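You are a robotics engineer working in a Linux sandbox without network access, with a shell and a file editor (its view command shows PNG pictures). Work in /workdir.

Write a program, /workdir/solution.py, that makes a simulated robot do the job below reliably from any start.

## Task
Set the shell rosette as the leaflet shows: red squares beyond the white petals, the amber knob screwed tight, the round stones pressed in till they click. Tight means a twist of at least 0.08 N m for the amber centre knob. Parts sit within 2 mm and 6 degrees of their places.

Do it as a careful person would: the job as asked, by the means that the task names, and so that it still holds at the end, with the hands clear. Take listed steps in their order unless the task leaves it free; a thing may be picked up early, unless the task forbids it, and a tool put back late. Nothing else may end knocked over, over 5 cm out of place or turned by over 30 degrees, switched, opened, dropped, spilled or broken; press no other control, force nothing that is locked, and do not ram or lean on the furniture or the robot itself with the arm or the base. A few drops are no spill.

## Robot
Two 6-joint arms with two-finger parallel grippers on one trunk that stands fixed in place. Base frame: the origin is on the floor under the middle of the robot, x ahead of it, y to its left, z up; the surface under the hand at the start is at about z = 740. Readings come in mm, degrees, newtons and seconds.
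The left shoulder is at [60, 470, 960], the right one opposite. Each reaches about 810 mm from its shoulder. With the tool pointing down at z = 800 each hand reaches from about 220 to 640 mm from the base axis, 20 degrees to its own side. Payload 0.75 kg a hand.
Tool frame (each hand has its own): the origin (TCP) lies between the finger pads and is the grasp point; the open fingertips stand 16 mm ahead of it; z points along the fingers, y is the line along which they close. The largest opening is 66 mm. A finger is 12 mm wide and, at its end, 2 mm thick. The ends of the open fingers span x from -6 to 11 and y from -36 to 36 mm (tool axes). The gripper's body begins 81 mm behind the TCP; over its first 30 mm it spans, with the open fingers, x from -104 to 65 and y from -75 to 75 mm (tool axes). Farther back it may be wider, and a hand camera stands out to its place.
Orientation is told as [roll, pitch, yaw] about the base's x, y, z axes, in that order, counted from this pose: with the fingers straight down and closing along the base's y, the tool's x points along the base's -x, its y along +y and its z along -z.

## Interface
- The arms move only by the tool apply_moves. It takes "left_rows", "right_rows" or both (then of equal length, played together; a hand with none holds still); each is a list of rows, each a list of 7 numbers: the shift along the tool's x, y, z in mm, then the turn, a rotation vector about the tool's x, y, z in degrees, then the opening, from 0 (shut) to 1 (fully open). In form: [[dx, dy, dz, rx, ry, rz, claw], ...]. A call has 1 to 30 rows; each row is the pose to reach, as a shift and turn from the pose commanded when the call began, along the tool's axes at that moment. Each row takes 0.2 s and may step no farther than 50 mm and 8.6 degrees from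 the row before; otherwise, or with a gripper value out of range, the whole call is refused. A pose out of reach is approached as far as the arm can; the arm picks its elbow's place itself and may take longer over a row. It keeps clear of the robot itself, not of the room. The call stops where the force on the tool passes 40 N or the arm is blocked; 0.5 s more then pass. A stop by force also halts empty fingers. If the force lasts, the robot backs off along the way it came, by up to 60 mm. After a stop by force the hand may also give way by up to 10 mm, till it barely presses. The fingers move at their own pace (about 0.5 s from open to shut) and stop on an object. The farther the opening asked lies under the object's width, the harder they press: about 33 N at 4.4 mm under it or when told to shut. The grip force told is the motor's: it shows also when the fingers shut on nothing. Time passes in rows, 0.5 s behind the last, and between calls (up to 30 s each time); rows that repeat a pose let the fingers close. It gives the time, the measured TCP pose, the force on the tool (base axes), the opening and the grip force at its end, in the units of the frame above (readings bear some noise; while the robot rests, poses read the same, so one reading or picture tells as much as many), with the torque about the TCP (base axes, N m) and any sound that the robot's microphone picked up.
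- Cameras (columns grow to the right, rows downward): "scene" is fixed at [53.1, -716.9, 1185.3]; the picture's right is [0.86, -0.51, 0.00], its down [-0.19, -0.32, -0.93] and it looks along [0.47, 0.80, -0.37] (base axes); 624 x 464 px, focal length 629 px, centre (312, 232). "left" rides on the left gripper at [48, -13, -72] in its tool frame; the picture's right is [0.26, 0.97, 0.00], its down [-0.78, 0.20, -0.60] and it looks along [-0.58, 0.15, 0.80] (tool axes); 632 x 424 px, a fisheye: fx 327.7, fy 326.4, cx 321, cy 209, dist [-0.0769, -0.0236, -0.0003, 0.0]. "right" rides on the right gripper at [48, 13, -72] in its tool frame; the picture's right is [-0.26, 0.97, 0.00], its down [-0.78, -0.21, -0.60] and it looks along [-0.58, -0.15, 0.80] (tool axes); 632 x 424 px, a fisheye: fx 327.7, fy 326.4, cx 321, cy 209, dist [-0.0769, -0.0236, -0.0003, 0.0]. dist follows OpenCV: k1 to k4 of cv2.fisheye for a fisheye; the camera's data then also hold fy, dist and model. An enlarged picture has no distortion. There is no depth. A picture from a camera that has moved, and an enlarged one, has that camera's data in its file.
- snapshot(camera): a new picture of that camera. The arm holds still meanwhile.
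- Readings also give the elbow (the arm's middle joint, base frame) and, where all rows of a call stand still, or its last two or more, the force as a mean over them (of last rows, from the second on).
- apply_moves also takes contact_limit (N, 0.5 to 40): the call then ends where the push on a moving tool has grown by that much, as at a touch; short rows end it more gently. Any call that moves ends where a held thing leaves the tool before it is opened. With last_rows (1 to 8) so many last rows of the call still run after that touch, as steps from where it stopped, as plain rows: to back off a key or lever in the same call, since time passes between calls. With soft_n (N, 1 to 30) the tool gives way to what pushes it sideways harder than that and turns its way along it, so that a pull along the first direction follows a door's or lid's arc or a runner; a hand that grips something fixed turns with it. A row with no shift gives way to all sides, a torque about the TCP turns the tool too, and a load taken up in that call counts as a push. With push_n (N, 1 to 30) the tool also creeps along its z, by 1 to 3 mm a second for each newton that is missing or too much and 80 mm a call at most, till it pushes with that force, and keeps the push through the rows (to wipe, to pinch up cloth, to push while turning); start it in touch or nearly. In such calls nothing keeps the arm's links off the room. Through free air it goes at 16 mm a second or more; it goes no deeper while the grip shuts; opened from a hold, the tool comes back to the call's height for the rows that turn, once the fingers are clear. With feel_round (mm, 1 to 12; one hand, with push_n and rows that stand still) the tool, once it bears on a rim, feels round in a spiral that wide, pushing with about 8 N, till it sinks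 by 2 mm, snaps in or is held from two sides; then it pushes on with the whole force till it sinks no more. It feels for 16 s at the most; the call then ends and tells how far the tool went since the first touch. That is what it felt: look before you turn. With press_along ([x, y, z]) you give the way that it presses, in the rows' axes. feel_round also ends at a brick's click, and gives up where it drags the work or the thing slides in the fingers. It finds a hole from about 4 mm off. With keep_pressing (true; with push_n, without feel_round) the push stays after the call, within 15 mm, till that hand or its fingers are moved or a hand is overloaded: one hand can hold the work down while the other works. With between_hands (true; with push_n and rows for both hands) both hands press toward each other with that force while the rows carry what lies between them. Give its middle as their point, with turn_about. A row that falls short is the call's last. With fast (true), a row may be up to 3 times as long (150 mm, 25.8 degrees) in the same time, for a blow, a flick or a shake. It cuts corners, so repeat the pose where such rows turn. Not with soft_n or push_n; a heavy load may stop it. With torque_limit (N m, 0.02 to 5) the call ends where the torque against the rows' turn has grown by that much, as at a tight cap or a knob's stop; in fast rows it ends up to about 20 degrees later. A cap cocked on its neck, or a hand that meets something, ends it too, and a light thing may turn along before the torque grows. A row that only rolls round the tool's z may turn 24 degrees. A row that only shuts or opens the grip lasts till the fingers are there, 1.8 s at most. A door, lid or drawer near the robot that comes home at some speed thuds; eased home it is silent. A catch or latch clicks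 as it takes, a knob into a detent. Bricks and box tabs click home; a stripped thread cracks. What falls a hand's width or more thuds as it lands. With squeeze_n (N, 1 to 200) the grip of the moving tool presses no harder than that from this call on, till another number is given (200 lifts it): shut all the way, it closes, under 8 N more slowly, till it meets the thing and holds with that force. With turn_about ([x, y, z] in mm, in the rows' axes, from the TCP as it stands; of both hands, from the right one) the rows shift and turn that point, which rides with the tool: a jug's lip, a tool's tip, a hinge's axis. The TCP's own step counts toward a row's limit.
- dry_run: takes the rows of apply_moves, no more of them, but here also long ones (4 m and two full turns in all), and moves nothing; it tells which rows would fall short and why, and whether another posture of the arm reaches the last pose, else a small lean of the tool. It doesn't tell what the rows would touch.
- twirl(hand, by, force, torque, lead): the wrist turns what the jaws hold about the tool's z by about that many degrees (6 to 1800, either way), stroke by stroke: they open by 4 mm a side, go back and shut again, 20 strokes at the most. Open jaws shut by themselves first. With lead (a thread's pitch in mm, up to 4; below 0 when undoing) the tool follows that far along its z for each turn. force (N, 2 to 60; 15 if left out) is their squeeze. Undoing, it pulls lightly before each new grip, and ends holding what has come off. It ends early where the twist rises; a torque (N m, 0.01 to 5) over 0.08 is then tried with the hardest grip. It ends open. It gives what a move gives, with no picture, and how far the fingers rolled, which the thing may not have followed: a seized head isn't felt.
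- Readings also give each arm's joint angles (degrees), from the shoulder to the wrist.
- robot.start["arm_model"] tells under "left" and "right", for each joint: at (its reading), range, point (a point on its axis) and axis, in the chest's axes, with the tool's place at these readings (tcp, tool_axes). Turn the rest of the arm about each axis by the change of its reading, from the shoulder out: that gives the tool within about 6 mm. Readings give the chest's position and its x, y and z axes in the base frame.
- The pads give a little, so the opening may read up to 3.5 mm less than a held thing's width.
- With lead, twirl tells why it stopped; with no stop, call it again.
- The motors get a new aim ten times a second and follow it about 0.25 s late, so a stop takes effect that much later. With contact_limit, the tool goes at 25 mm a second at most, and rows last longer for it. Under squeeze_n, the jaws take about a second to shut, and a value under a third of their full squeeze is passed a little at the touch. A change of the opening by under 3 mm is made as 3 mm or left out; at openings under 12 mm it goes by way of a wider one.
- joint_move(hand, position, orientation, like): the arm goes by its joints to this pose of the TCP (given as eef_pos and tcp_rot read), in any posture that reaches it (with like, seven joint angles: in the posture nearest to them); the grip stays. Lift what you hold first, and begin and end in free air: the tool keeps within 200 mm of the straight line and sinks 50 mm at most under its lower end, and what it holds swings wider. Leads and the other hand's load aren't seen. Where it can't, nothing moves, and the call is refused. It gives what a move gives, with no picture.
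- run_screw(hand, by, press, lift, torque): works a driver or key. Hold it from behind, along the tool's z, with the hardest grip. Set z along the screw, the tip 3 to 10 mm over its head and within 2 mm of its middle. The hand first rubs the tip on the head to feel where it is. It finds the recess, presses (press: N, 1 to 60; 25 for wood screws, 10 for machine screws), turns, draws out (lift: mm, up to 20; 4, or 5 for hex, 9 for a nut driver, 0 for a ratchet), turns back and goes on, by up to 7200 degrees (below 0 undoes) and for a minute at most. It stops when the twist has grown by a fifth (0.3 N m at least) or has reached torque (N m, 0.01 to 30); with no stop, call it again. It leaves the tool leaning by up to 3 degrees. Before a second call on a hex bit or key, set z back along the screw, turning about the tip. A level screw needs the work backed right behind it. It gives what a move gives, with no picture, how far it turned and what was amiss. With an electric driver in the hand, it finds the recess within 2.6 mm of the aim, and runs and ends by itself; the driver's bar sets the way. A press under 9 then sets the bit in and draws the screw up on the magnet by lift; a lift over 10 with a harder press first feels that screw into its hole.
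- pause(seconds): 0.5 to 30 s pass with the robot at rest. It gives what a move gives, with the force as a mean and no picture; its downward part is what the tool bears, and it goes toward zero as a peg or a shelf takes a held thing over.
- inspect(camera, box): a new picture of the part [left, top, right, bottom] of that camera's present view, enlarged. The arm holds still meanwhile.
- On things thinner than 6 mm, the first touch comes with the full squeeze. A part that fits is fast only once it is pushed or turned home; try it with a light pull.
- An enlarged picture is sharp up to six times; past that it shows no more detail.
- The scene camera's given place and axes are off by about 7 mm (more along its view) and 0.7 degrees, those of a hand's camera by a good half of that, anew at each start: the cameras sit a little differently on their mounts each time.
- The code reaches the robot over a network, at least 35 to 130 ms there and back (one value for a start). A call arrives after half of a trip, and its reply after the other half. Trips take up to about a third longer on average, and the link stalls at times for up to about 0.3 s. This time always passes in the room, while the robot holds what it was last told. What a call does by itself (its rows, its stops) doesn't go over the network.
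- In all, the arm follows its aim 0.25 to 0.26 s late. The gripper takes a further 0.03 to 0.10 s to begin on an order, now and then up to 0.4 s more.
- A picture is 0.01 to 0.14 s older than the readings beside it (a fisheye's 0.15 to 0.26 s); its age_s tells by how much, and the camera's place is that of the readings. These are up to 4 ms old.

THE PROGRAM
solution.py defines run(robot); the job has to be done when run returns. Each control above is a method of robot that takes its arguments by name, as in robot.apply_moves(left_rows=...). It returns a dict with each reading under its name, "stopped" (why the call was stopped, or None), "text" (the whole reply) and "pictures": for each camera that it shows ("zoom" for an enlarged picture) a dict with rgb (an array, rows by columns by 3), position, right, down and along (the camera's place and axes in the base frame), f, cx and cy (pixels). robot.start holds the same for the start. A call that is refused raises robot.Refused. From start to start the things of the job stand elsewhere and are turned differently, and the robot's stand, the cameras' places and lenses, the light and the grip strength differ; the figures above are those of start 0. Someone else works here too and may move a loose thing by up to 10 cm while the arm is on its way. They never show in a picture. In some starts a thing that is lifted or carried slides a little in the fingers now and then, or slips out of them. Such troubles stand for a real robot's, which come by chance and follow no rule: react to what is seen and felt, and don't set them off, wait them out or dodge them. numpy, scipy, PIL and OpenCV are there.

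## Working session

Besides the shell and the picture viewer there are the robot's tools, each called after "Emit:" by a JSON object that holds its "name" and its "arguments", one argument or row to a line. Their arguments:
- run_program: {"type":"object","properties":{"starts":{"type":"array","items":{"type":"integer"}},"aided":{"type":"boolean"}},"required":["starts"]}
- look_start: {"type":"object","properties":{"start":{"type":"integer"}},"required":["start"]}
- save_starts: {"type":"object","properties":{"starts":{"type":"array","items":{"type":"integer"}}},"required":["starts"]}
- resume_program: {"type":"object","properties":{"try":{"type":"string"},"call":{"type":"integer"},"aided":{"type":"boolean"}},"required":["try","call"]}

Start 0 reads:
time: 0.0
left_eef_pos: [335.4, 113.1, 1024.8]
left_tcp_rot: [0.5, 0.4, -0.1]
left_ft_force: [-0.7, -0.8, -0.1]
left_moment: [-0.01, -0.02, 0.01]
left_finger_gap: 66.1
left_grasp_force: 0.0
left_joint angles: [52.3, 18.8, 0.0, 71.2, 0.0, 90.7, 52.2]
left_elbow: [154.0, 348.9, 1225.0]
right_eef_pos: [408.1, -233.8, 1022.3]
right_tcp_rot: [-0.3, 0.6, 0.1]
right_ft_force: [0.4, 0.4, 0.3]
right_moment: [0.02, -0.02, 0.05]
right_finger_gap: 66.1
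right_grasp_force: 0.1
right_joint angles: [34.1, 12.7, 0.0, 80.7, 0.1, 87.4, 34.0]
right_elbow: [161.9, -400.9, 1240.1]
chest position: [0.2, -0.1, 960.0]
chest axes: [[1.0, 0.0, 0.0], [0.0, 1.0, 0.0], [0.0, 0.0, 1.0]]
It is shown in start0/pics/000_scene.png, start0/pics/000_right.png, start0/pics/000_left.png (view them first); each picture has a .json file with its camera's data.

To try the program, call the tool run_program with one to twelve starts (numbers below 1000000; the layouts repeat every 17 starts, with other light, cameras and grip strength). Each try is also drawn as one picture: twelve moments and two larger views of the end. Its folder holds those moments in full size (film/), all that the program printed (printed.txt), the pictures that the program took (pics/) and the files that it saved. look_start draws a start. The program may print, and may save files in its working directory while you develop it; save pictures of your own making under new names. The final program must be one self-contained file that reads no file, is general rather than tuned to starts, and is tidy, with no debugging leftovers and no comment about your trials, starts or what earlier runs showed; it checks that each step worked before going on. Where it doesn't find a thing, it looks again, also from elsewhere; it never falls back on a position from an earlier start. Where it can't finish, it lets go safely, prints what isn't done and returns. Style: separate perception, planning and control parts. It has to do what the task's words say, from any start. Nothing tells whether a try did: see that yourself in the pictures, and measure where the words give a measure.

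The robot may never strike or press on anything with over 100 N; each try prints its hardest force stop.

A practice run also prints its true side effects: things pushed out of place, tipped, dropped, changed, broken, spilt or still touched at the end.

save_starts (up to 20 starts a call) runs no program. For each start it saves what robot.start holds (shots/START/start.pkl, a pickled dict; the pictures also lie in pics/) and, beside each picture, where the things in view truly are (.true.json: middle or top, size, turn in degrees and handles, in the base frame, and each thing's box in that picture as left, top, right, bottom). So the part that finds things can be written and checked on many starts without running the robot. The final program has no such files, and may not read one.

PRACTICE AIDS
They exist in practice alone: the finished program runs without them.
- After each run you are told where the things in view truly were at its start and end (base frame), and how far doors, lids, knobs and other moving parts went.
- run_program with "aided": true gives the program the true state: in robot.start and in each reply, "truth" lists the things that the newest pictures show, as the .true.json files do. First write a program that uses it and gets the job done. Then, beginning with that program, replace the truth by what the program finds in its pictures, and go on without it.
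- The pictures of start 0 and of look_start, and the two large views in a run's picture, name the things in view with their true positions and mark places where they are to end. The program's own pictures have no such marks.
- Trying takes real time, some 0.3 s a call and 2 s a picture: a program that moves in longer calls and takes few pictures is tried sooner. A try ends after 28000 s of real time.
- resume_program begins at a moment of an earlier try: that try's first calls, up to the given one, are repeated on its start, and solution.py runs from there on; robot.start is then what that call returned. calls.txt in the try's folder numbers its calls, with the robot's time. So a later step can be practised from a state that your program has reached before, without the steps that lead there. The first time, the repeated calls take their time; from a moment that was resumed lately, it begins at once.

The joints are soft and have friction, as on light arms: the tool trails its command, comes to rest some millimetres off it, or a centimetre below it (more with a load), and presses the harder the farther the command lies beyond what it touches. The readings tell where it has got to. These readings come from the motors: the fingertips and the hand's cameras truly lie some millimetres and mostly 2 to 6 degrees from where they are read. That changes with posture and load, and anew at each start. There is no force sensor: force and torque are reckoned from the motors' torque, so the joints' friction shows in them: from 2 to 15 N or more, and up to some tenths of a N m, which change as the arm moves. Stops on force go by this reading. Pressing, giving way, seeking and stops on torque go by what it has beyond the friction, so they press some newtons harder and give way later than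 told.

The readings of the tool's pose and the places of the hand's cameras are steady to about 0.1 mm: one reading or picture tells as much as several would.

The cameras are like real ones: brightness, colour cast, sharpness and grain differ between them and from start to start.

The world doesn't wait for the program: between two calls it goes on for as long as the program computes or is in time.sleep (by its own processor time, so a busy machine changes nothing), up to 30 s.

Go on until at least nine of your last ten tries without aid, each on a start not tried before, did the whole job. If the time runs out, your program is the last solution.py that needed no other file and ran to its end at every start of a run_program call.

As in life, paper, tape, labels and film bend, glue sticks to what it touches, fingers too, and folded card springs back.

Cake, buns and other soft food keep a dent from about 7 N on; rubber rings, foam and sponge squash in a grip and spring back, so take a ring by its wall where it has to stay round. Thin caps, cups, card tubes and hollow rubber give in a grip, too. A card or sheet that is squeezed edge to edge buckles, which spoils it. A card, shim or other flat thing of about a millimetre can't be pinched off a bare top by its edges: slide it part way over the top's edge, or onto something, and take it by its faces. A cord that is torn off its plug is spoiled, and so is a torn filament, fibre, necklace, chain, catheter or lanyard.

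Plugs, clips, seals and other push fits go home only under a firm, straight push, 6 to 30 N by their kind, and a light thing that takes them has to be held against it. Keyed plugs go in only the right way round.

```bash
cd /workdir; ls -laR . | head -50; for f in start0/pics/*.json; do echo $f; cat $f; echo; done; nproc; free -g; python3 -c "import cv2, numpy, scipy; print(cv2.__version__, numpy.__version__, scipy.__version__)"; pip list 2>/dev/null
```

```text
.:
total 16
drwxr-xr-x  4 agent agent 4096 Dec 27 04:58 .
drwxr-xr-x 22 root  root  4096 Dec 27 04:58 ..
drwxr-xr-x  2 agent agent 4096 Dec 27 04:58 pics
drwxr-xr-x  3 agent agent 4096 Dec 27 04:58 start0

./pics:
total 8
drwxr-xr-x 2 agent agent 4096 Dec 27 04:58 .
drwxr-xr-x 4 agent agent 4096 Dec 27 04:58 ..

./start0:
total 12
drwxr-xr-x 3 agent agent 4096 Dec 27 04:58 .
drwxr-xr-x 4 agent agent 4096 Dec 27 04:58 ..
drwxr-xr-x 2 agent agent 4096 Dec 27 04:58 pics

./start0/pics:
total 1220
drwxr-xr-x 2 agent agent   4096 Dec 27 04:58 .
drwxr-xr-x 3 agent agent   4096 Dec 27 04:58 ..
-rw-r--r-- 1 agent agent    270 Jan  1  1970 000_left.json
-rw-r--r-- 1 agent agent 367241 Jan  1  1970 000_left.png
-rw-r--r-- 1 agent agent    273 Jan  1  1970 000_right.json
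-rw-r--r-- 1 agent agent 400846 Jan  1  1970 000_right.png
-rw-r--r-- 1 agent agent    195 Jan  1  1970 000_scene.json
-rw-r--r-- 1 agent agent 456685 Jan  1  1970 000_scene.png
start0/pics/000_left.json
{"position": [286.1, 100.3, 1097.7], "right": [-0.2533, 0.9673, 0.0098], "down": [0.7796, 0.1982, 0.594], "along": [0.5727, 0.1581, -0.8043], "f": 327.7, "cx": 321.0, "cy": 209.0, "fy": 326.4, "dist": [-0.0769, -0.0236, -0.0003, 0.0], "model": "fisheye", "age_s": 0.237}
start0/pics/000_right.json
{"position": [360.3, -220.0, 1095.4], "right": [0.2554, 0.9668, -0.0085], "down": [0.7815, -0.2013, 0.5906], "along": [0.5692, -0.1574, -0.807], "f": 327.7, "cx": 321.0, "cy": 209.0, "fy": 326.4, "dist": [-0.0769, -0.0236, -0.0003, 0.0], "model": "fisheye", "age_s": 0.193}
start0/pics/000_scene.json
{"position": [53.1, -716.9, 1185.3], "right": [0.8622, -0.5065, 0.0], "down": [-0.1851, -0.315, -0.9309], "along": [0.4715, 0.8026, -0.3654], "f": 629.3, "cx": 312.0, "cy": 232.0, "age_s": 0.019}
2
               total        used        free      shared  buff/cache   available
Mem:               3           0           3           0           0           3
Swap:              0           0           0
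4.12.0 2.3.5 1.16.1
```

View /workdir/start0/pics/000_scene.png

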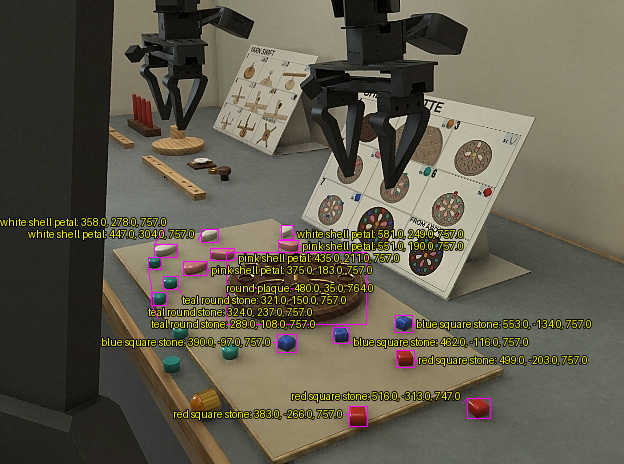

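View /workdir/start0/pics/000_right.png

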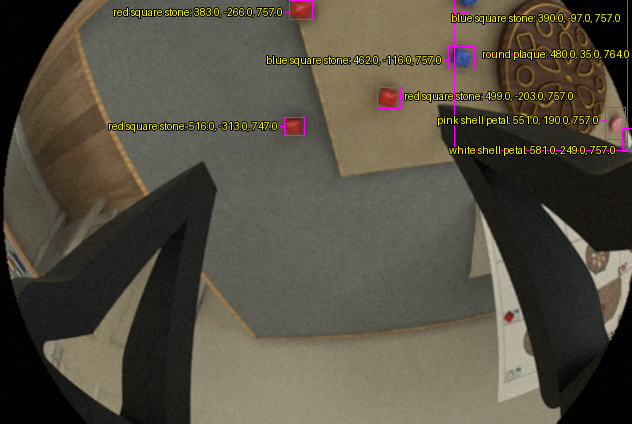

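View /workdir/start0/pics/000_left.png

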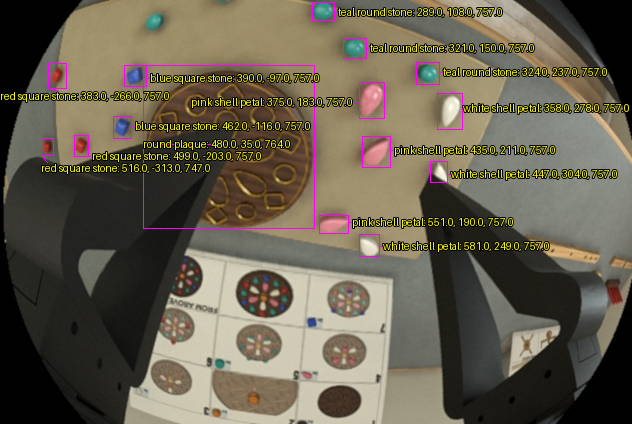

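Emit:
{"name": "save_starts", "arguments": {
  "starts": [0,1,2,3,4,5,6,7,8,9,10,11,12,13,14,15,16]
}}

```text
shots/0: start.pkl, pics/000_scene.true.json, pics/000_right.true.json, pics/000_left.true.json
shots/1: start.pkl, pics/000_scene.true.json, pics/000_right.true.json, pics/000_left.true.json
shots/2: start.pkl, pics/000_scene.true.json, pics/000_right.true.json, pics/000_left.true.json
shots/3: start.pkl, pics/000_scene.true.json, pics/000_right.true.json, pics/000_left.true.json
shots/4: start.pkl, pics/000_scene.true.json, pics/000_right.true.json, pics/000_left.true.json
shots/5: start.pkl, pics/000_scene.true.json, pics/000_right.true.json, pics/000_left.true.json
shots/6: start.pkl, pics/000_scene.true.json, pics/000_right.true.json, pics/000_left.true.json
shots/7: start.pkl, pics/000_scene.true.json, pics/000_right.true.json, pics/000_left.true.json
shots/8: start.pkl, pics/000_scene.true.json, pics/000_right.true.json, pics/000_left.true.json
shots/9: start.pkl, pics/000_scene.true.json, pics/000_right.true.json, pics/000_left.true.json
shots/10: start.pkl, pics/000_scene.true.json, pics/000_right.true.json, pics/000_left.true.json
shots/11: start.pkl, pics/000_scene.true.json, pics/000_right.true.json, pics/000_left.true.json
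shots/12: start.pkl, pics/000_scene.true.json, pics/000_right.true.json, pics/000_left.true.json
shots/13: start.pkl, pics/000_scene.true.json, pics/000_right.true.json, pics/000_left.true.json
shots/14: start.pkl, pics/000_scene.true.json, pics/000_right.true.json, pics/000_left.true.json
shots/15: start.pkl, pics/000_scene.true.json, pics/000_right.true.json, pics/000_left.true.json
shots/16: start.pkl, pics/000_scene.true.json, pics/000_right.true.json, pics/000_left.true.json
```

```bash
cd /workdir; ls -R shots/0; for f in shots/0/pics/*.true.json; do echo $f; cat $f; echo; done; python3 -c "
import pickle
d=pickle.load(open('shots/0/start.pkl','rb'))
for k,v in d.items():
    if k=='pictures':
        for c,p in v.items(): print(c,{a:(b if a!='rgb' else b.shape) for a,b in p.items()})
    else: print(k,':',v)
"
```

```text
shots/0:
pics
start.pkl

shots/0/pics:
000_left.json
000_left.png
000_left.true.json
000_right.json
000_right.png
000_right.true.json
000_scene.json
000_scene.png
000_scene.true.json
shots/0/pics/000_left.true.json
{"time_s": 0.0, "things": [{"name": "round plaque", "centre": [480.0, 35.0, 764.0], "size": [210.0, 209.0, 29.0], "yaw": -91.0, "tilt": 0, "foot_top_z": [750.0, 779.0], "box": [143, 65, 314, 228]}, {"name": "white shell petal", "centre": [447.0, 304.0, 757.0], "size": [40.0, 22.0, 15.0], "yaw": 28.0, "tilt": 0, "foot_top_z": [750.0, 765.0], "box": [430, 161, 447, 182]}, {"name": "red square stone", "centre": [499.0, -203.0, 757.0], "size": [18.0, 18.0, 15.0], "yaw": 156.0, "tilt": 0, "foot_top_z": [750.0, 765.0], "box": [74, 135, 88, 156]}, {"name": "pink shell petal", "centre": [375.0, 183.0, 757.0], "size": [40.0, 22.0, 15.0], "yaw": 178.0, "tilt": 0, "foot_top_z": [750.0, 765.0], "box": [359, 82, 384, 118]}, {"name": "blue square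 stone", "centre": [390.0, -97.0, 757.0], "size": [18.0, 18.0, 15.0], "yaw": -70.0, "tilt": 0, "foot_top_z": [750.0, 765.0], "box": [124, 65, 146, 86]}, {"name": "white shell petal", "centre": [358.0, 278.0, 757.0], "size": [40.0, 22.0, 15.0], "yaw": -176.0, "tilt": 0, "foot_top_z": [750.0, 765.0], "box": [437, 93, 462, 129]}, {"name": "red square stone", "centre": [383.0, -266.0, 757.0], "size": [18.0, 18.0, 15.0], "yaw": -121.0, "tilt": 0, "foot_top_z": [750.0, 765.0], "box": [48, 63, 66, 88]}, {"name": "pink shell petal", "centre": [551.0, 190.0, 757.0], "size": [40.0, 22.0, 15.0], "yaw": -59.0, "tilt": 0, "foot_top_z": [750.0, 765.0], "box": [319, 215, 348, 233]}, {"name": "blue square stone", "centre": [553.0, -134.0, 757.0], "size": [18.0, 18.0, 15.0], "yaw": -77.0, "tilt": 0, "foot_top_z": [750.0, 765.0]}, {"name": "white shell petal", "centre": [581.0, 249.0, 757.0], "size": [40.0, 22.0, 15.0], "yaw": 47.0, "tilt": 0, "foot_top_z": [750.0, 765.0], "box": [359, 234, 379, 256]}, {"name": "red square stone", "centre": [516.0, -313.0, 747.0], "size": [18.0, 18.0, 15.0], "yaw": -7.0, "tilt": 0, "foot_top_z": [740.0, 755.0], "box": [41, 138, 53, 155]}, {"name": "pink shell petal", "centre": [435.0, 211.0, 757.0], "size": [40.0, 22.0, 15.0], "yaw": -24.0, "tilt": 0, "foot_top_z": [750.0, 765.0], "box": [362, 136, 390, 167]}, {"name": "blue square stone", "centre": [462.0, -116.0, 757.0], "size": [18.0, 18.0, 15.0], "yaw": 70.0, "tilt": 0, "foot_top_z": [750.0, 765.0], "box": [113, 116, 131, 138]}, {"name": "teal round stone", "centre": [324.0, 237.0, 757.0], "size": [21.0, 21.0, 15.0], "yaw": -94.0, "tilt": 0, "foot_top_z": [750.0, 765.0], "box": [416, 62, 439, 84]}, {"name": "teal round stone", "centre": [321.0, 150.0, 757.0], "size": [21.0, 21.0, 15.0], "yaw": -91.0,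 "tilt": 0, "foot_top_z": [750.0, 765.0], "box": [343, 38, 366, 58]}, {"name": "teal round stone", "centre": [289.0, 108.0, 757.0], "size": [21.0, 21.0, 15.0], "yaw": 10.0, "tilt": 0, "foot_top_z": [750.0, 765.0], "box": [312, 2, 334, 20]}]}
shots/0/pics/000_right.true.json
{"time_s": 0.0, "things": [{"name": "round plaque", "centre": [480.0, 35.0, 764.0], "size": [210.0, 209.0, 29.0], "yaw": -91.0, "tilt": 0, "foot_top_z": [750.0, 779.0], "box": [454, -47, 627, 150]}, {"name": "white shell petal", "centre": [447.0, 304.0, 757.0], "size": [40.0, 22.0, 15.0], "yaw": 28.0, "tilt": 0, "foot_top_z": [750.0, 765.0]}, {"name": "red square stone", "centre": [499.0, -203.0, 757.0], "size": [18.0, 18.0, 15.0], "yaw": 156.0, "tilt": 0, "foot_top_z": [750.0, 765.0], "box": [377, 87, 400, 108]}, {"name": "pink shell petal", "centre": [375.0, 183.0, 757.0], "size": [40.0, 22.0, 15.0], "yaw": 178.0, "tilt": 0, "foot_top_z": [750.0, 765.0]}, {"name": "blue square stone", "centre": [390.0, -97.0, 757.0], "size": [18.0, 18.0, 15.0], "yaw": -70.0, "tilt": 0, "foot_top_z": [750.0, 765.0], "box": [451, -17, 481, 11]}, {"name": "white shell petal", "centre": [358.0, 278.0, 757.0], "size": [40.0, 22.0, 15.0], "yaw": -176.0, "tilt": 0, "foot_top_z": [750.0, 765.0]}, {"name": "red square stone", "centre": [383.0, -266.0, 757.0], "size": [18.0, 18.0, 15.0], "yaw": -121.0, "tilt": 0, "foot_top_z": [750.0, 765.0], "box": [289, 0, 312, 19]}, {"name": "pink shell petal", "centre": [551.0, 190.0, 757.0], "size": [40.0, 22.0, 15.0], "yaw": -59.0, "tilt": 0, "foot_top_z": [750.0, 765.0], "box": [605, 107, 625, 139]}, {"name": "blue square stone", "centre": [553.0, -134.0, 757.0], "size": [18.0, 18.0, 15.0], "yaw": -77.0, "tilt": 0, "foot_top_z": [750.0, 765.0]}, {"name": "white shell petal", "centre":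 [581.0, 249.0, 757.0], "size": [40.0, 22.0, 15.0], "yaw": 47.0, "tilt": 0, "foot_top_z": [750.0, 765.0], "box": [622, 128, 633, 151]}, {"name": "red square stone", "centre": [516.0, -313.0, 747.0], "size": [18.0, 18.0, 15.0], "yaw": -7.0, "tilt": 0, "foot_top_z": [740.0, 755.0], "box": [284, 117, 304, 135]}, {"name": "pink shell petal", "centre": [435.0, 211.0, 757.0], "size": [40.0, 22.0, 15.0], "yaw": -24.0, "tilt": 0, "foot_top_z": [750.0, 765.0]}, {"name": "blue square stone", "centre": [462.0, -116.0, 757.0], "size": [18.0, 18.0, 15.0], "yaw": 70.0, "tilt": 0, "foot_top_z": [750.0, 765.0], "box": [448, 46, 474, 69]}, {"name": "teal round stone", "centre": [324.0, 237.0, 757.0], "size": [21.0, 21.0, 15.0], "yaw": -94.0, "tilt": 0, "foot_top_z": [750.0, 765.0]}, {"name": "teal round stone", "centre": [321.0, 150.0, 757.0], "size": [21.0, 21.0, 15.0], "yaw": -91.0, "tilt": 0, "foot_top_z": [750.0, 765.0]}, {"name": "teal round stone", "centre": [289.0, 108.0, 757.0], "size": [21.0, 21.0, 15.0], "yaw": 10.0, "tilt": 0, "foot_top_z": [750.0, 765.0]}]}
shots/0/pics/000_scene.true.json
{"time_s": 0.0, "things": [{"name": "round plaque", "centre": [480.0, 35.0, 764.0], "size": [210.0, 209.0, 29.0], "yaw": -91.0, "tilt": 0, "foot_top_z": [750.0, 779.0], "box": [226, 252, 366, 324]}, {"name": "white shell petal", "centre": [447.0, 304.0, 757.0], "size": [40.0, 22.0, 15.0], "yaw": 28.0, "tilt": 0, "foot_top_z": [750.0, 765.0], "box": [201, 229, 218, 242]}, {"name": "red square stone", "centre": [499.0, -203.0, 757.0], "size": [18.0, 18.0, 15.0], "yaw": 156.0, "tilt": 0, "foot_top_z": [750.0, 765.0], "box": [396, 350, 414, 367]}, {"name": "pink shell petal", "centre": [375.0, 183.0, 757.0], "size": [40.0, 22.0, 15.0], "yaw": 178.0, "tilt": 0, "foot_top_z": [750.0, 765.0], "box":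 [183, 261, 207, 275]}, {"name": "blue square stone", "centre": [390.0, -97.0, 757.0], "size": [18.0, 18.0, 15.0], "yaw": -70.0, "tilt": 0, "foot_top_z": [750.0, 765.0], "box": [277, 334, 296, 352]}, {"name": "white shell petal", "centre": [358.0, 278.0, 757.0], "size": [40.0, 22.0, 15.0], "yaw": -176.0, "tilt": 0, "foot_top_z": [750.0, 765.0], "box": [154, 244, 177, 257]}, {"name": "red square stone", "centre": [383.0, -266.0, 757.0], "size": [18.0, 18.0, 15.0], "yaw": -121.0, "tilt": 0, "foot_top_z": [750.0, 765.0], "box": [349, 406, 367, 426]}, {"name": "pink shell petal", "centre": [551.0, 190.0, 757.0], "size": [40.0, 22.0, 15.0], "yaw": -59.0, "tilt": 0, "foot_top_z": [750.0, 765.0], "box": [278, 240, 298, 252]}, {"name": "blue square stone", "centre": [553.0, -134.0, 757.0], "size": [18.0, 18.0, 15.0], "yaw": -77.0, "tilt": 0, "foot_top_z": [750.0, 765.0], "box": [395, 315, 412, 332]}, {"name": "white shell petal", "centre": [581.0, 249.0, 757.0], "size": [40.0, 22.0, 15.0], "yaw": 47.0, "tilt": 0, "foot_top_z": [750.0, 765.0], "box": [281, 225, 293, 239]}, {"name": "red square stone", "centre": [516.0, -313.0, 747.0], "size": [18.0, 18.0, 15.0], "yaw": -7.0, "tilt": 0, "foot_top_z": [740.0, 755.0], "box": [467, 398, 490, 418]}, {"name": "pink shell petal", "centre": [435.0, 211.0, 757.0], "size": [40.0, 22.0, 15.0], "yaw": -24.0, "tilt": 0, "foot_top_z": [750.0, 765.0], "box": [210, 248, 234, 260]}, {"name": "blue square stone", "centre": [462.0, -116.0, 757.0], "size": [18.0, 18.0, 15.0], "yaw": 70.0, "tilt": 0, "foot_top_z": [750.0, 765.0], "box": [333, 327, 349, 343]}, {"name": "teal round stone", "centre": [324.0, 237.0, 757.0], "size": [21.0, 21.0, 15.0], "yaw": -94.0, "tilt": 0, "foot_top_z": [750.0, 765.0], "box": [148, 257, 161, 269]}, {"name": "teal round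 stone", "centre": [321.0, 150.0, 757.0], "size": [21.0, 21.0, 15.0], "yaw": -91.0, "tilt": 0, "foot_top_z": [750.0, 765.0], "box": [163, 276, 178, 289]}, {"name": "teal round stone", "centre": [289.0, 108.0, 757.0], "size": [21.0, 21.0, 15.0], "yaw": 10.0, "tilt": 0, "foot_top_z": [750.0, 765.0], "box": [151, 292, 166, 305]}]}
stopped : None
text : time: 0.0
left_eef_pos: [335.4, 113.1, 1024.8]
left_tcp_rot: [0.5, 0.4, -0.1]
left_ft_force: [-0.7, -0.8, -0.1]
left_moment: [-0.01, -0.02, 0.01]
left_finger_gap: 66.1
left_grasp_force: 0.0
left_joint angles: [52.3, 18.8, 0.0, 71.2, 0.0, 90.7, 52.2]
left_elbow: [154.0, 348.9, 1225.0]
right_eef_pos: [408.1, -233.8, 1022.3]
right_tcp_rot: [-0.3, 0.6, 0.1]
right_ft_force: [0.4, 0.4, 0.3]
right_moment: [0.02, -0.02, 0.05]
right_finger_gap: 66.1
right_grasp_force: 0.1
right_joint angles: [34.1, 12.7, 0.0, 80.7, 0.1, 87.4, 34.0]
right_elbow: [161.9, -400.9, 1240.1]
chest position: [0.2, -0.1, 960.0]
chest axes: [[1.0, 0.0, 0.0], [0.0, 1.0, 0.0], [0.0, 0.0, 1.0]]
time : 0.0
left_eef_pos : [335.4, 113.1, 1024.8]
left_tcp_rot : [0.5, 0.4, -0.1]
left_ft_force : [-0.7, -0.8, -0.1]
left_moment : [-0.01, -0.02, 0.01]
left_finger_gap : 66.1
left_grasp_force : 0.0
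left_joint angles : [52.3, 18.8, 0.0, 71.2, 0.0, 90.7, 52.2]
left_elbow : [154.0, 348.9, 1225.0]
right_eef_pos : [408.1, -233.8, 1022.3]
right_tcp_rot : [-0.3, 0.6, 0.1]
right_ft_force : [0.4, 0.4, 0.3]
right_moment : [0.02, -0.02, 0.05]
right_finger_gap : 66.1
right_grasp_force : 0.1
right_joint angles : [34.1, 12.7, 0.0, 80.7, 0.1, 87.4, 34.0]
right_elbow : [161.9, -400.9, 1240.1]
chest position : [0.2, -0.1, 960.0]
chest axes : [[1.0, 0.0, 0.0], [0.0, 1.0, 0.0], [0.0, 0.0, 1.0]]
scene {'position': array([  53.1, -716.9, 1185.3]), 'right': array([ 0.8622, -0.5065,  0.    ]), 'down': array([-0.1851, -0.315 , -0.9309]), 'along': array([ 0.4715,  0.8026, -0.3654]), 'f': 629.3, 'cx': 312.0, 'cy': 232.0, 'age_s': 0.019, 'rgb': (464, 624, 3)}
right {'position': array([ 360.3, -220. , 1095.4]), 'right': array([ 0.2554,  0.9668, -0.0085]), 'down': array([ 0.7815, -0.2013,  0.5906]), 'along': array([ 0.5692, -0.1574, -0.807 ]), 'f': 327.7, 'cx': 321.0, 'cy': 209.0, 'fy': 326.4, 'dist': array([-0.0769, -0.0236, -0.0003,  0.    ]), 'model': 'fisheye', 'age_s': 0.193, 'rgb': (424, 632, 3)}
left {'position': array([ 286.1,  100.3, 1097.7]), 'right': array([-0.2533,  0.9673,  0.0098]), 'down': array([0.7796, 0.1982, 0.594 ]), 'along': array([ 0.5727,  0.1581, -0.8043]), 'f': 327.7, 'cx': 321.0, 'cy': 209.0, 'fy': 326.4, 'dist': array([-0.0769, -0.0236, -0.0003,  0.    ]), 'model': 'fisheye', 'age_s': 0.237, 'rgb': (424, 632, 3)}
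arm_model : {'left': {'at': [52.33, 18.83, 0.0, 71.19, 0.05, 90.68, 52.16], 'range': [[-175.0, 175.0], [-104.0, 70.0], [0.0, 0.0], [2.0, 178.0], [-175.0, 175.0], [-105.0, 126.0], [-175.0, 175.0]], 'point': [[60.0, 470.0, -48.1], [60.0, 470.0, 0.0], [60.0, 470.0, 0.0], [153.6, 348.7, 264.7], [275.8, 190.4, 264.6], [336.9, 111.3, 264.6], [336.1, 112.2, 159.9]], 'axis': [[0.0, 0.0, -1.0], [0.7916, 0.6111, 0.0], [0.0, 0.0, 0.0], [0.7916, 0.6111, 0.0], [-0.6111, 0.7916, 0.0004], [0.7916, 0.6111, -0.0008], [0.0081, -0.0092, 0.9999]], 'slides': [False, False, False, False, False, False, False], 'tcp': [335.4, 113.1, 64.9], 'tool_axes': [[-1.0, 0.0022, 0.0073], [0.0022, 1.0, 0.0091], [-0.0073, 0.0092, -0.9999]]}, 'right': {'at': [34.14, 12.65, 0.0, 80.72, 0.12, 87.37, 34.02], 'range': [[-175.0, 175.0], [-104.0, 70.0], [0.0, 0.0], [2.0, 178.0], [-175.0, 175.0], [-105.0, 126.0], [-175.0, 175.0]], 'point': [[60.0, -470.0, -48.0], [60.0, -470.0, 0.0], [60.0, -470.0, 0.0], [162.5, -400.5, 279.7], [327.7, -288.5, 267.9], [410.3, -232.5, 262.1], [409.1, -233.0, 157.3]], 'axis': [[0.0, 0.0, 1.0], [-0.5612, 0.8277, 0.0], [0.0, 0.0, 0.0], [-0.5612, 0.8277, 0.0], [0.8263, 0.5602, -0.0587], [-0.5611, 0.8277, 0.002], [-0.0118, -0.0055, -0.9999]], 'slides': [False, False, False, False, False, False, False], 'tcp': [408.1, -233.6, 62.3], 'tool_axes': [[-0.9999, -0.0011, 0.011], [-0.0012, 1.0, -0.0055], [-0.011, -0.0055, -0.9999]]}}
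```

```bash
cd /workdir; mkdir -p tmp; python3 -c "
import pickle, numpy as np, cv2, json
ims=[]
for s in range(17):
    d=pickle.load(open(f'shots/{s}/start.pkl','rb'))
    im=d['pictures']['scene']['rgb'].copy()
    cv2.putText(im,str(s),(10,30),0,1,(255,255,0),2)
    ims.append(im)
    print(s,d['left_eef_pos'],d['left_tcp_rot'],d['right_eef_pos'],d['right_tcp_rot'],d['chest position'],d['pictures']['scene']['position'],d['pictures']['scene']['f'],d['pictures']['left']['f'])
    t=json.load(open(f'shots/{s}/pics/000_scene.true.json'))['things']
    print('   ',[(x['name'][:4],x['centre'],x['yaw']) for x in t if 'plaque' in x['name'] or 'amber' in x['name']],len(t))
ims.append(np.zeros_like(ims[0]))
for k in range(3):
    m=np.vstack([np.hstack(ims[k*6+r*3:k*6+r*3+3]) for r in range(2)])
    cv2.imwrite(f'tmp/m{k}.png',m[:,:,::-1])
"
```

```text
0 [335.4, 113.1, 1024.8] [0.5, 0.4, -0.1] [408.1, -233.8, 1022.3] [-0.3, 0.6, 0.1] [0.2, -0.1, 960.0] [  53.1 -716.9 1185.3] 629.3 327.7
    [('roun', [480.0, 35.0, 764.0], -91.0)] 16
1 [352.6, 33.1, 965.3] [0.7, 0.4, -0.1] [444.6, -349.4, 1013.2] [-0.3, 0.6, 0.0] [0.1, -0.1, 960.0] [ 226.1 -797.7 1113.2] 554.6 327.7
    [('roun', [530.0, -23.0, 764.0], -90.0)] 16
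2 [280.8, 72.6, 1085.8] [0.4, 0.1, 0.0] [310.8, -169.9, 1055.3] [-0.5, 0.3, 0.1] [0.1, -0.1, 960.0] [  112.6 -1061.7  1142.3] 637.4 327.7
    [('roun', [556.0, -1.0, 764.0], -96.0)] 16
3 [377.4, 179.3, 1004.9] [0.5, 0.7, -0.1] [310.5, -170.9, 1063.2] [-0.5, 0.4, 0.0] [0.0, -0.0, 960.0] [ 101.9  795.5 1177.8] 569.6 327.7
    [('roun', [556.0, 55.0, 764.0], 179.0)] 16
4 [349.0, 56.1, 966.8] [0.6, 0.5, -0.2] [407.9, -279.2, 1013.5] [-0.2, 0.6, 0.0] [-0.2, 0.2, 959.9] [ 313.9  828.8 1210.3] 575.2 327.7
    [('roun', [483.0, 20.0, 764.0], -17.0)] 16
5 [353.8, 222.1, 1016.1] [0.4, 0.6, -0.1] [329.2, -130.0, 995.5] [-0.6, 0.4, 0.0] [-0.1, 0.1, 960.0] [ 195.9  882.5 1063.8] 601.5 327.7
    [('roun', [480.0, 127.0, 764.0], -90.0)] 16
6 [313.6, 165.5, 1038.9] [0.6, 0.5, 0.0] [265.4, -116.9, 1067.4] [-0.6, 0.3, 0.1] [0.0, -0.0, 960.0] [ 208.5 -652.9 1103.4] 573.1 327.7
    [('roun', [480.0, 127.0, 764.0], -90.0)] 16
7 [345.8, 75.7, 965.4] [0.7, 0.4, 0.0] [362.3, -209.1, 1028.2] [-0.4, 0.4, 0.2] [-0.0, 0.0, 960.2] [ 219.3 -685.2 1236.5] 632.5 327.7
    [('roun', [537.0, 50.0, 764.0], -87.0)] 16
8 [337.0, 109.8, 1001.2] [0.6, 0.4, 0.0] [316.4, -159.5, 1074.6] [-0.5, 0.3, 0.1] [-0.1, 0.1, 960.1] [  271.4 -1059.5  1198.7] 637.4 327.7
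    [('roun', [526.0, 67.0, 764.0], -85.0)] 16
9 [342.4, 89.6, 1010.7] [0.7, 0.5, -0.1] [319.4, -153.3, 1057.8] [-0.5, 0.4, 0.1] [-0.1, -0.1, 960.0] [ 266.8  844.9 1222. ] 570.8 327.7
    [('roun', [487.0, 22.0, 764.0], -89.0)] 16
10 [368.6, 197.5, 1038.5] [0.5, 0.6, 0.0] [337.2, -106.9, 1027.6] [-0.5, 0.5, 0.1] [-0.1, -0.0, 959.8] [ 255.9  896.2 1116.3] 589.1 327.7
    [('roun', [480.0, 77.0, 764.0], -90.0)] 16
11 [330.8, 127.0, 1029.1] [0.7, 0.4, 0.0] [316.7, -157.0, 1027.1] [-0.4, 0.5, 0.1] [0.2, -0.0, 959.9] [ 158.6  853.2 1241.5] 553.0 327.7
    [('roun', [491.0, 80.0, 764.0], -6.0)] 16
12 [400.9, 117.6, 965.5] [0.6, 0.6, -0.1] [358.4, -216.3, 1052.2] [-0.4, 0.4, 0.1] [0.1, -0.2, 960.1] [ 204.8 -770.4 1084.9] 625.3 327.7
    [('roun', [580.0, -23.0, 764.0], -90.0)] 16
13 [335.1, 115.4, 1036.7] [0.7, 0.5, 0.0] [313.1, -164.7, 1057.2] [-0.5, 0.5, 0.1] [-0.1, -0.1, 959.9] [ 234.  -690.1 1194.3] 579.2 327.7
    [('roun', [480.0, 27.0, 764.0], -90.0)] 16
14 [266.2, 115.9, 1072.3] [0.6, 0.3, 0.0] [318.9, -153.9, 1033.5] [-0.5, 0.4, 0.1] [-0.1, -0.2, 960.0] [ 112.9 -716.7 1062.1] 629.1 327.7
    [('roun', [530.0, 77.0, 764.0], -90.0)] 16
15 [287.7, 37.0, 1058.2] [0.7, 0.4, 0.0] [328.3, -301.7, 1017.2] [-0.3, 0.4, 0.1] [-0.2, 0.0, 960.0] [ 316.5  744.7 1230.7] 543.7 327.7
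    [('roun', [500.0, -41.0, 764.0], -92.0)] 16
16 [339.4, 101.4, 1043.2] [0.6, 0.4, -0.1] [436.7, -316.2, 1035.2] [-0.3, 0.5, 0.1] [-0.0, 0.1, 959.9] [ 470.4  779.5 1073.1] 583.7 327.7
    [('roun', [531.0, -8.0, 764.0], -90.0)] 16
```

View /workdir/tmp/m0.png

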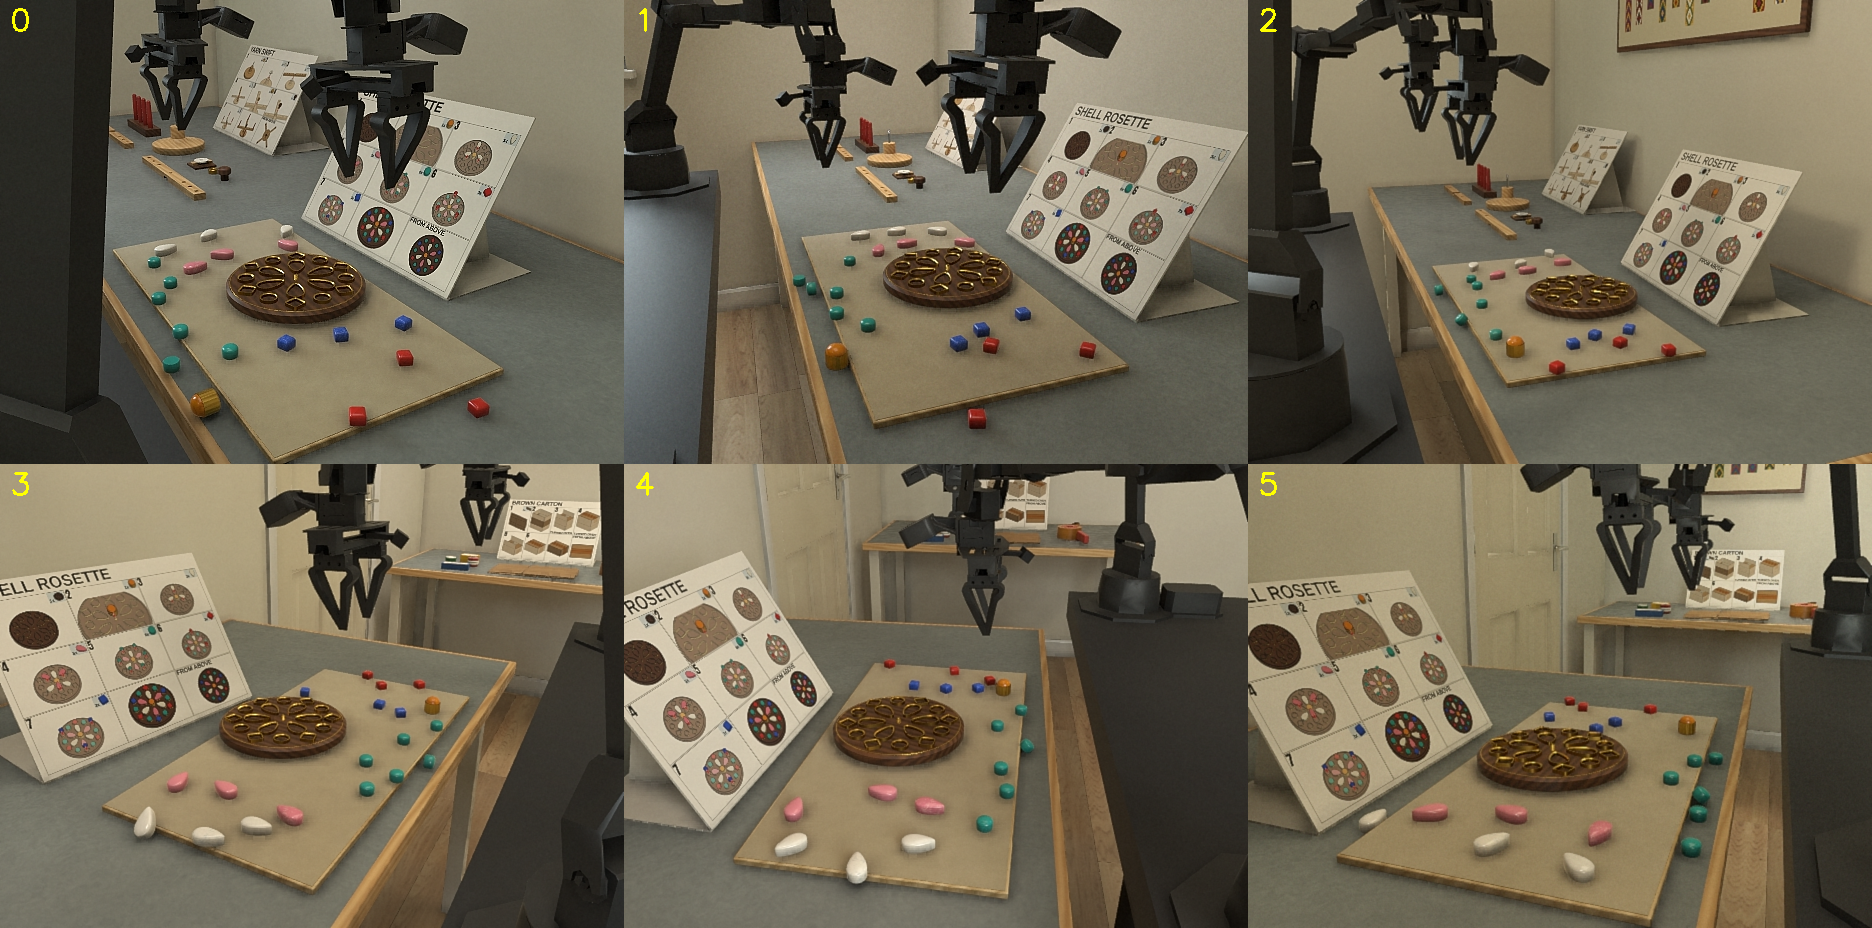

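View /workdir/tmp/m1.png

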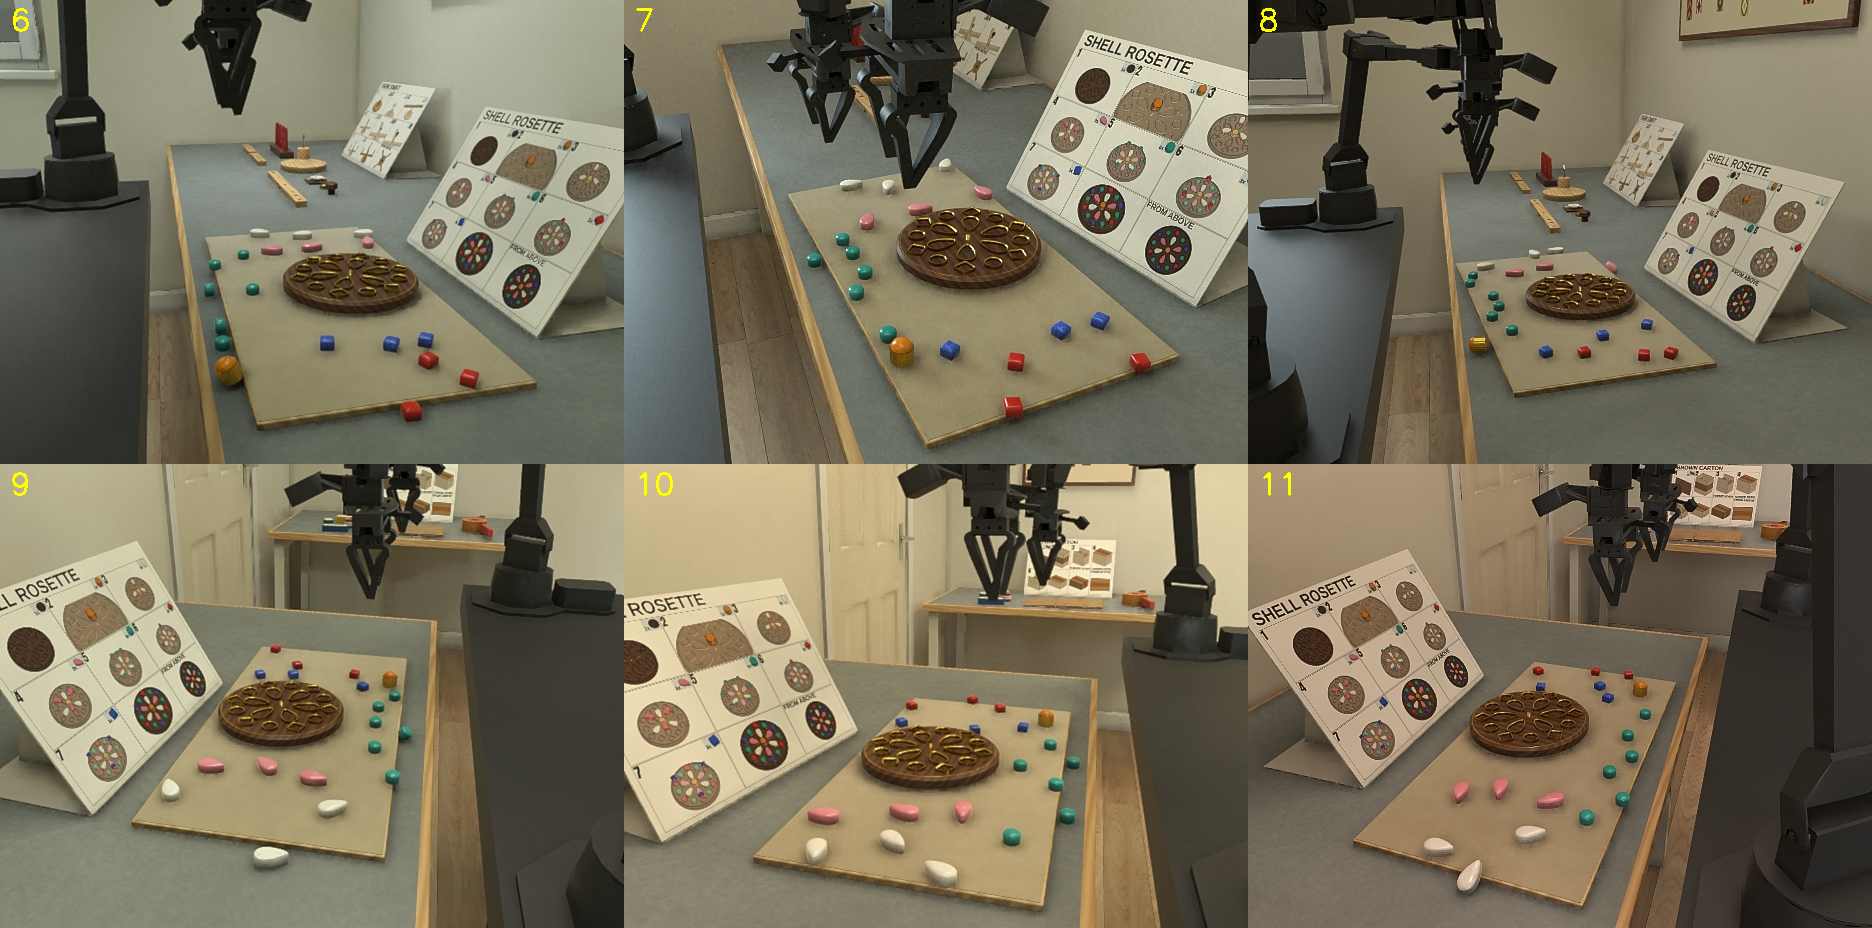

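View /workdir/tmp/m2.png

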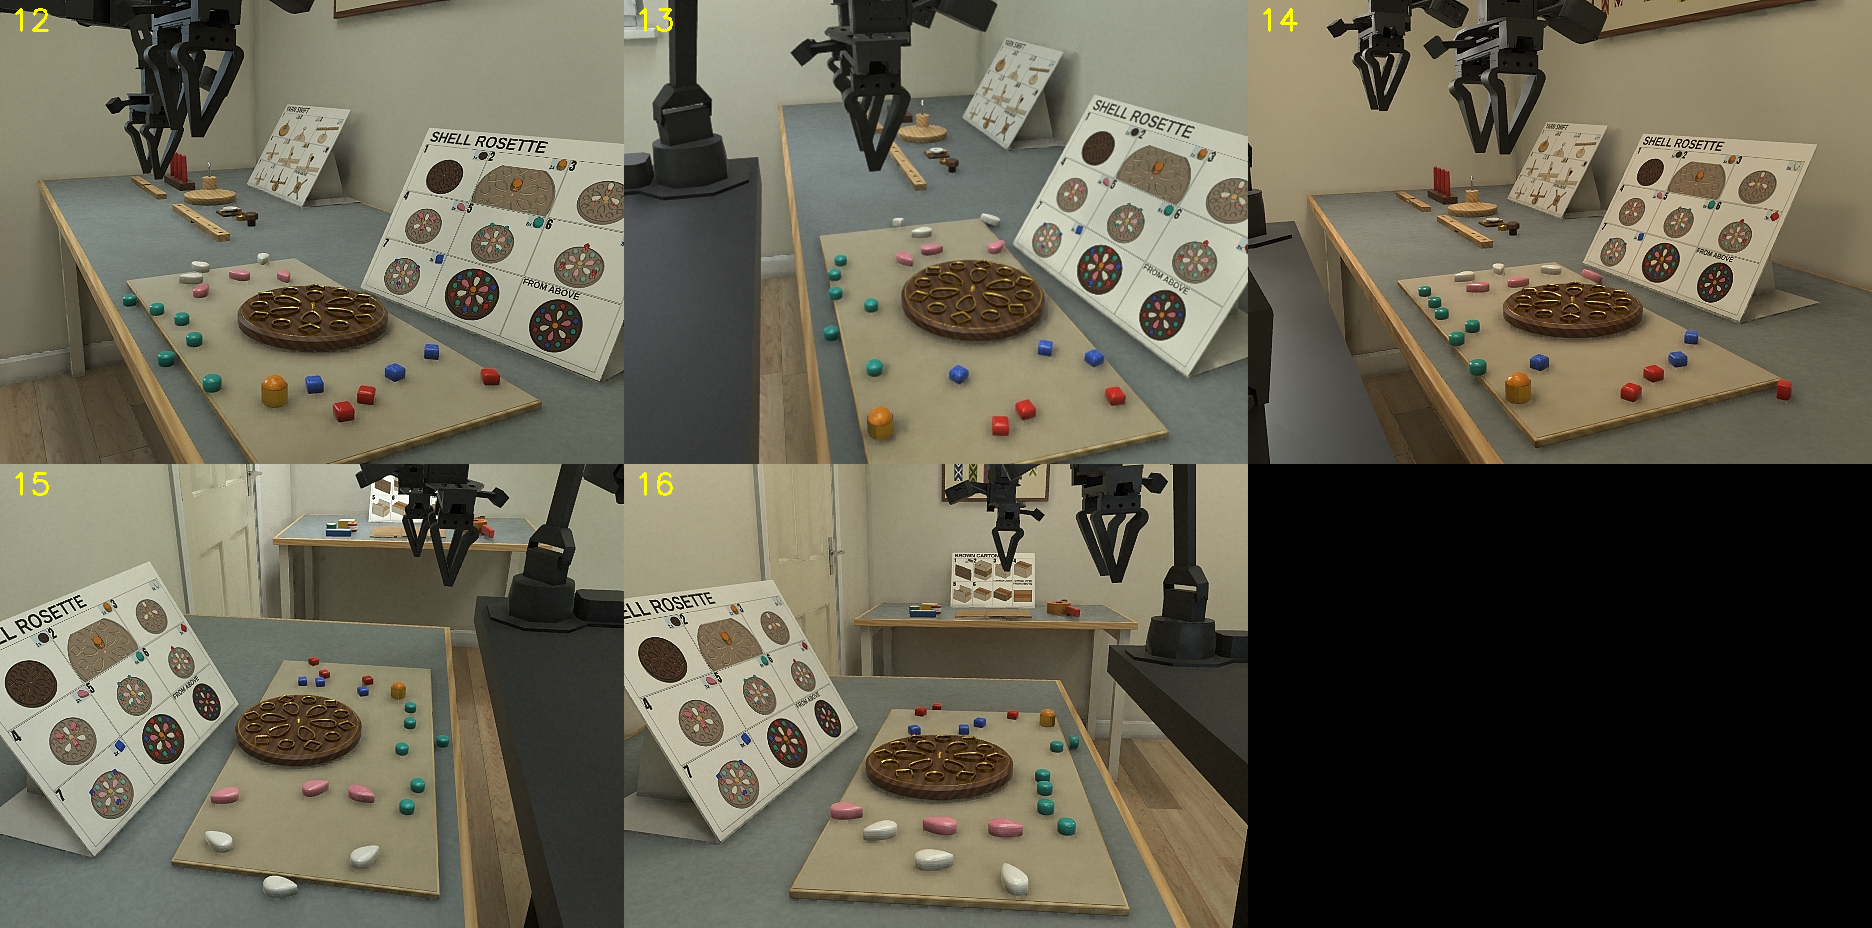

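```bash
cd /workdir; cat > solution.py <<'EOF'
import numpy as np, time, pickle, json
from scipy.spatial.transform import Rotation as Rot
R0=np.diag([-1.,1.,-1.])
def run(robot):
    t0=time.time()
    s=robot.start
    print([k for k in s.keys()])
    print(len(s['truth']), type(s['truth']))
    print(s['truth'])
    for box in ([370,90,624,330],[430,110,560,210],[380,160,510,260],[470,210,600,320],[420,190,540,290],[250,240,400,320],[180,320,250,390]):
        r=robot.inspect(camera='scene',box=box)
        print(time.time()-t0,r['text'],{k:{a:(b if a!='rgb' else b.shape) for a,b in v.items()} for k,v in r['pictures'].items()})
        print([ (t['name'],t['centre']) for t in r.get('truth',[])])
    r=robot.apply_moves(left_rows=[[0,0,0,0,0,0,1]])
    print(time.time()-t0,r['text'],r.keys(),list(r['pictures']))
    r=robot.apply_moves(left_rows=[[-20*i,-10*i,10*i,0,0,0,1] for i in range(1,6)])
    print(time.time()-t0,r['text'],r.keys(),list(r['pictures']))
    r=robot.pause(seconds=0.5)
    print(time.time()-t0,r['text'],r.keys(),list(r['pictures']))
    r=robot.snapshot(camera='left')
    print(time.time()-t0,r['text'],r.keys(),list(r['pictures']))
    r=robot.inspect(camera='left',box=[160,0,480,212])
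    print(time.time()-t0,r['text'],{k:{a:(b if a!='rgb' else b.shape) for a,b in v.items()} for k,v in r['pictures'].items()})
    print(r['truth'])
    r=robot.dry_run(left_rows=[[-200,0,100,0,0,0,1]])
    print(time.time()-t0,r)
EOF
```

```text
(no output)
```

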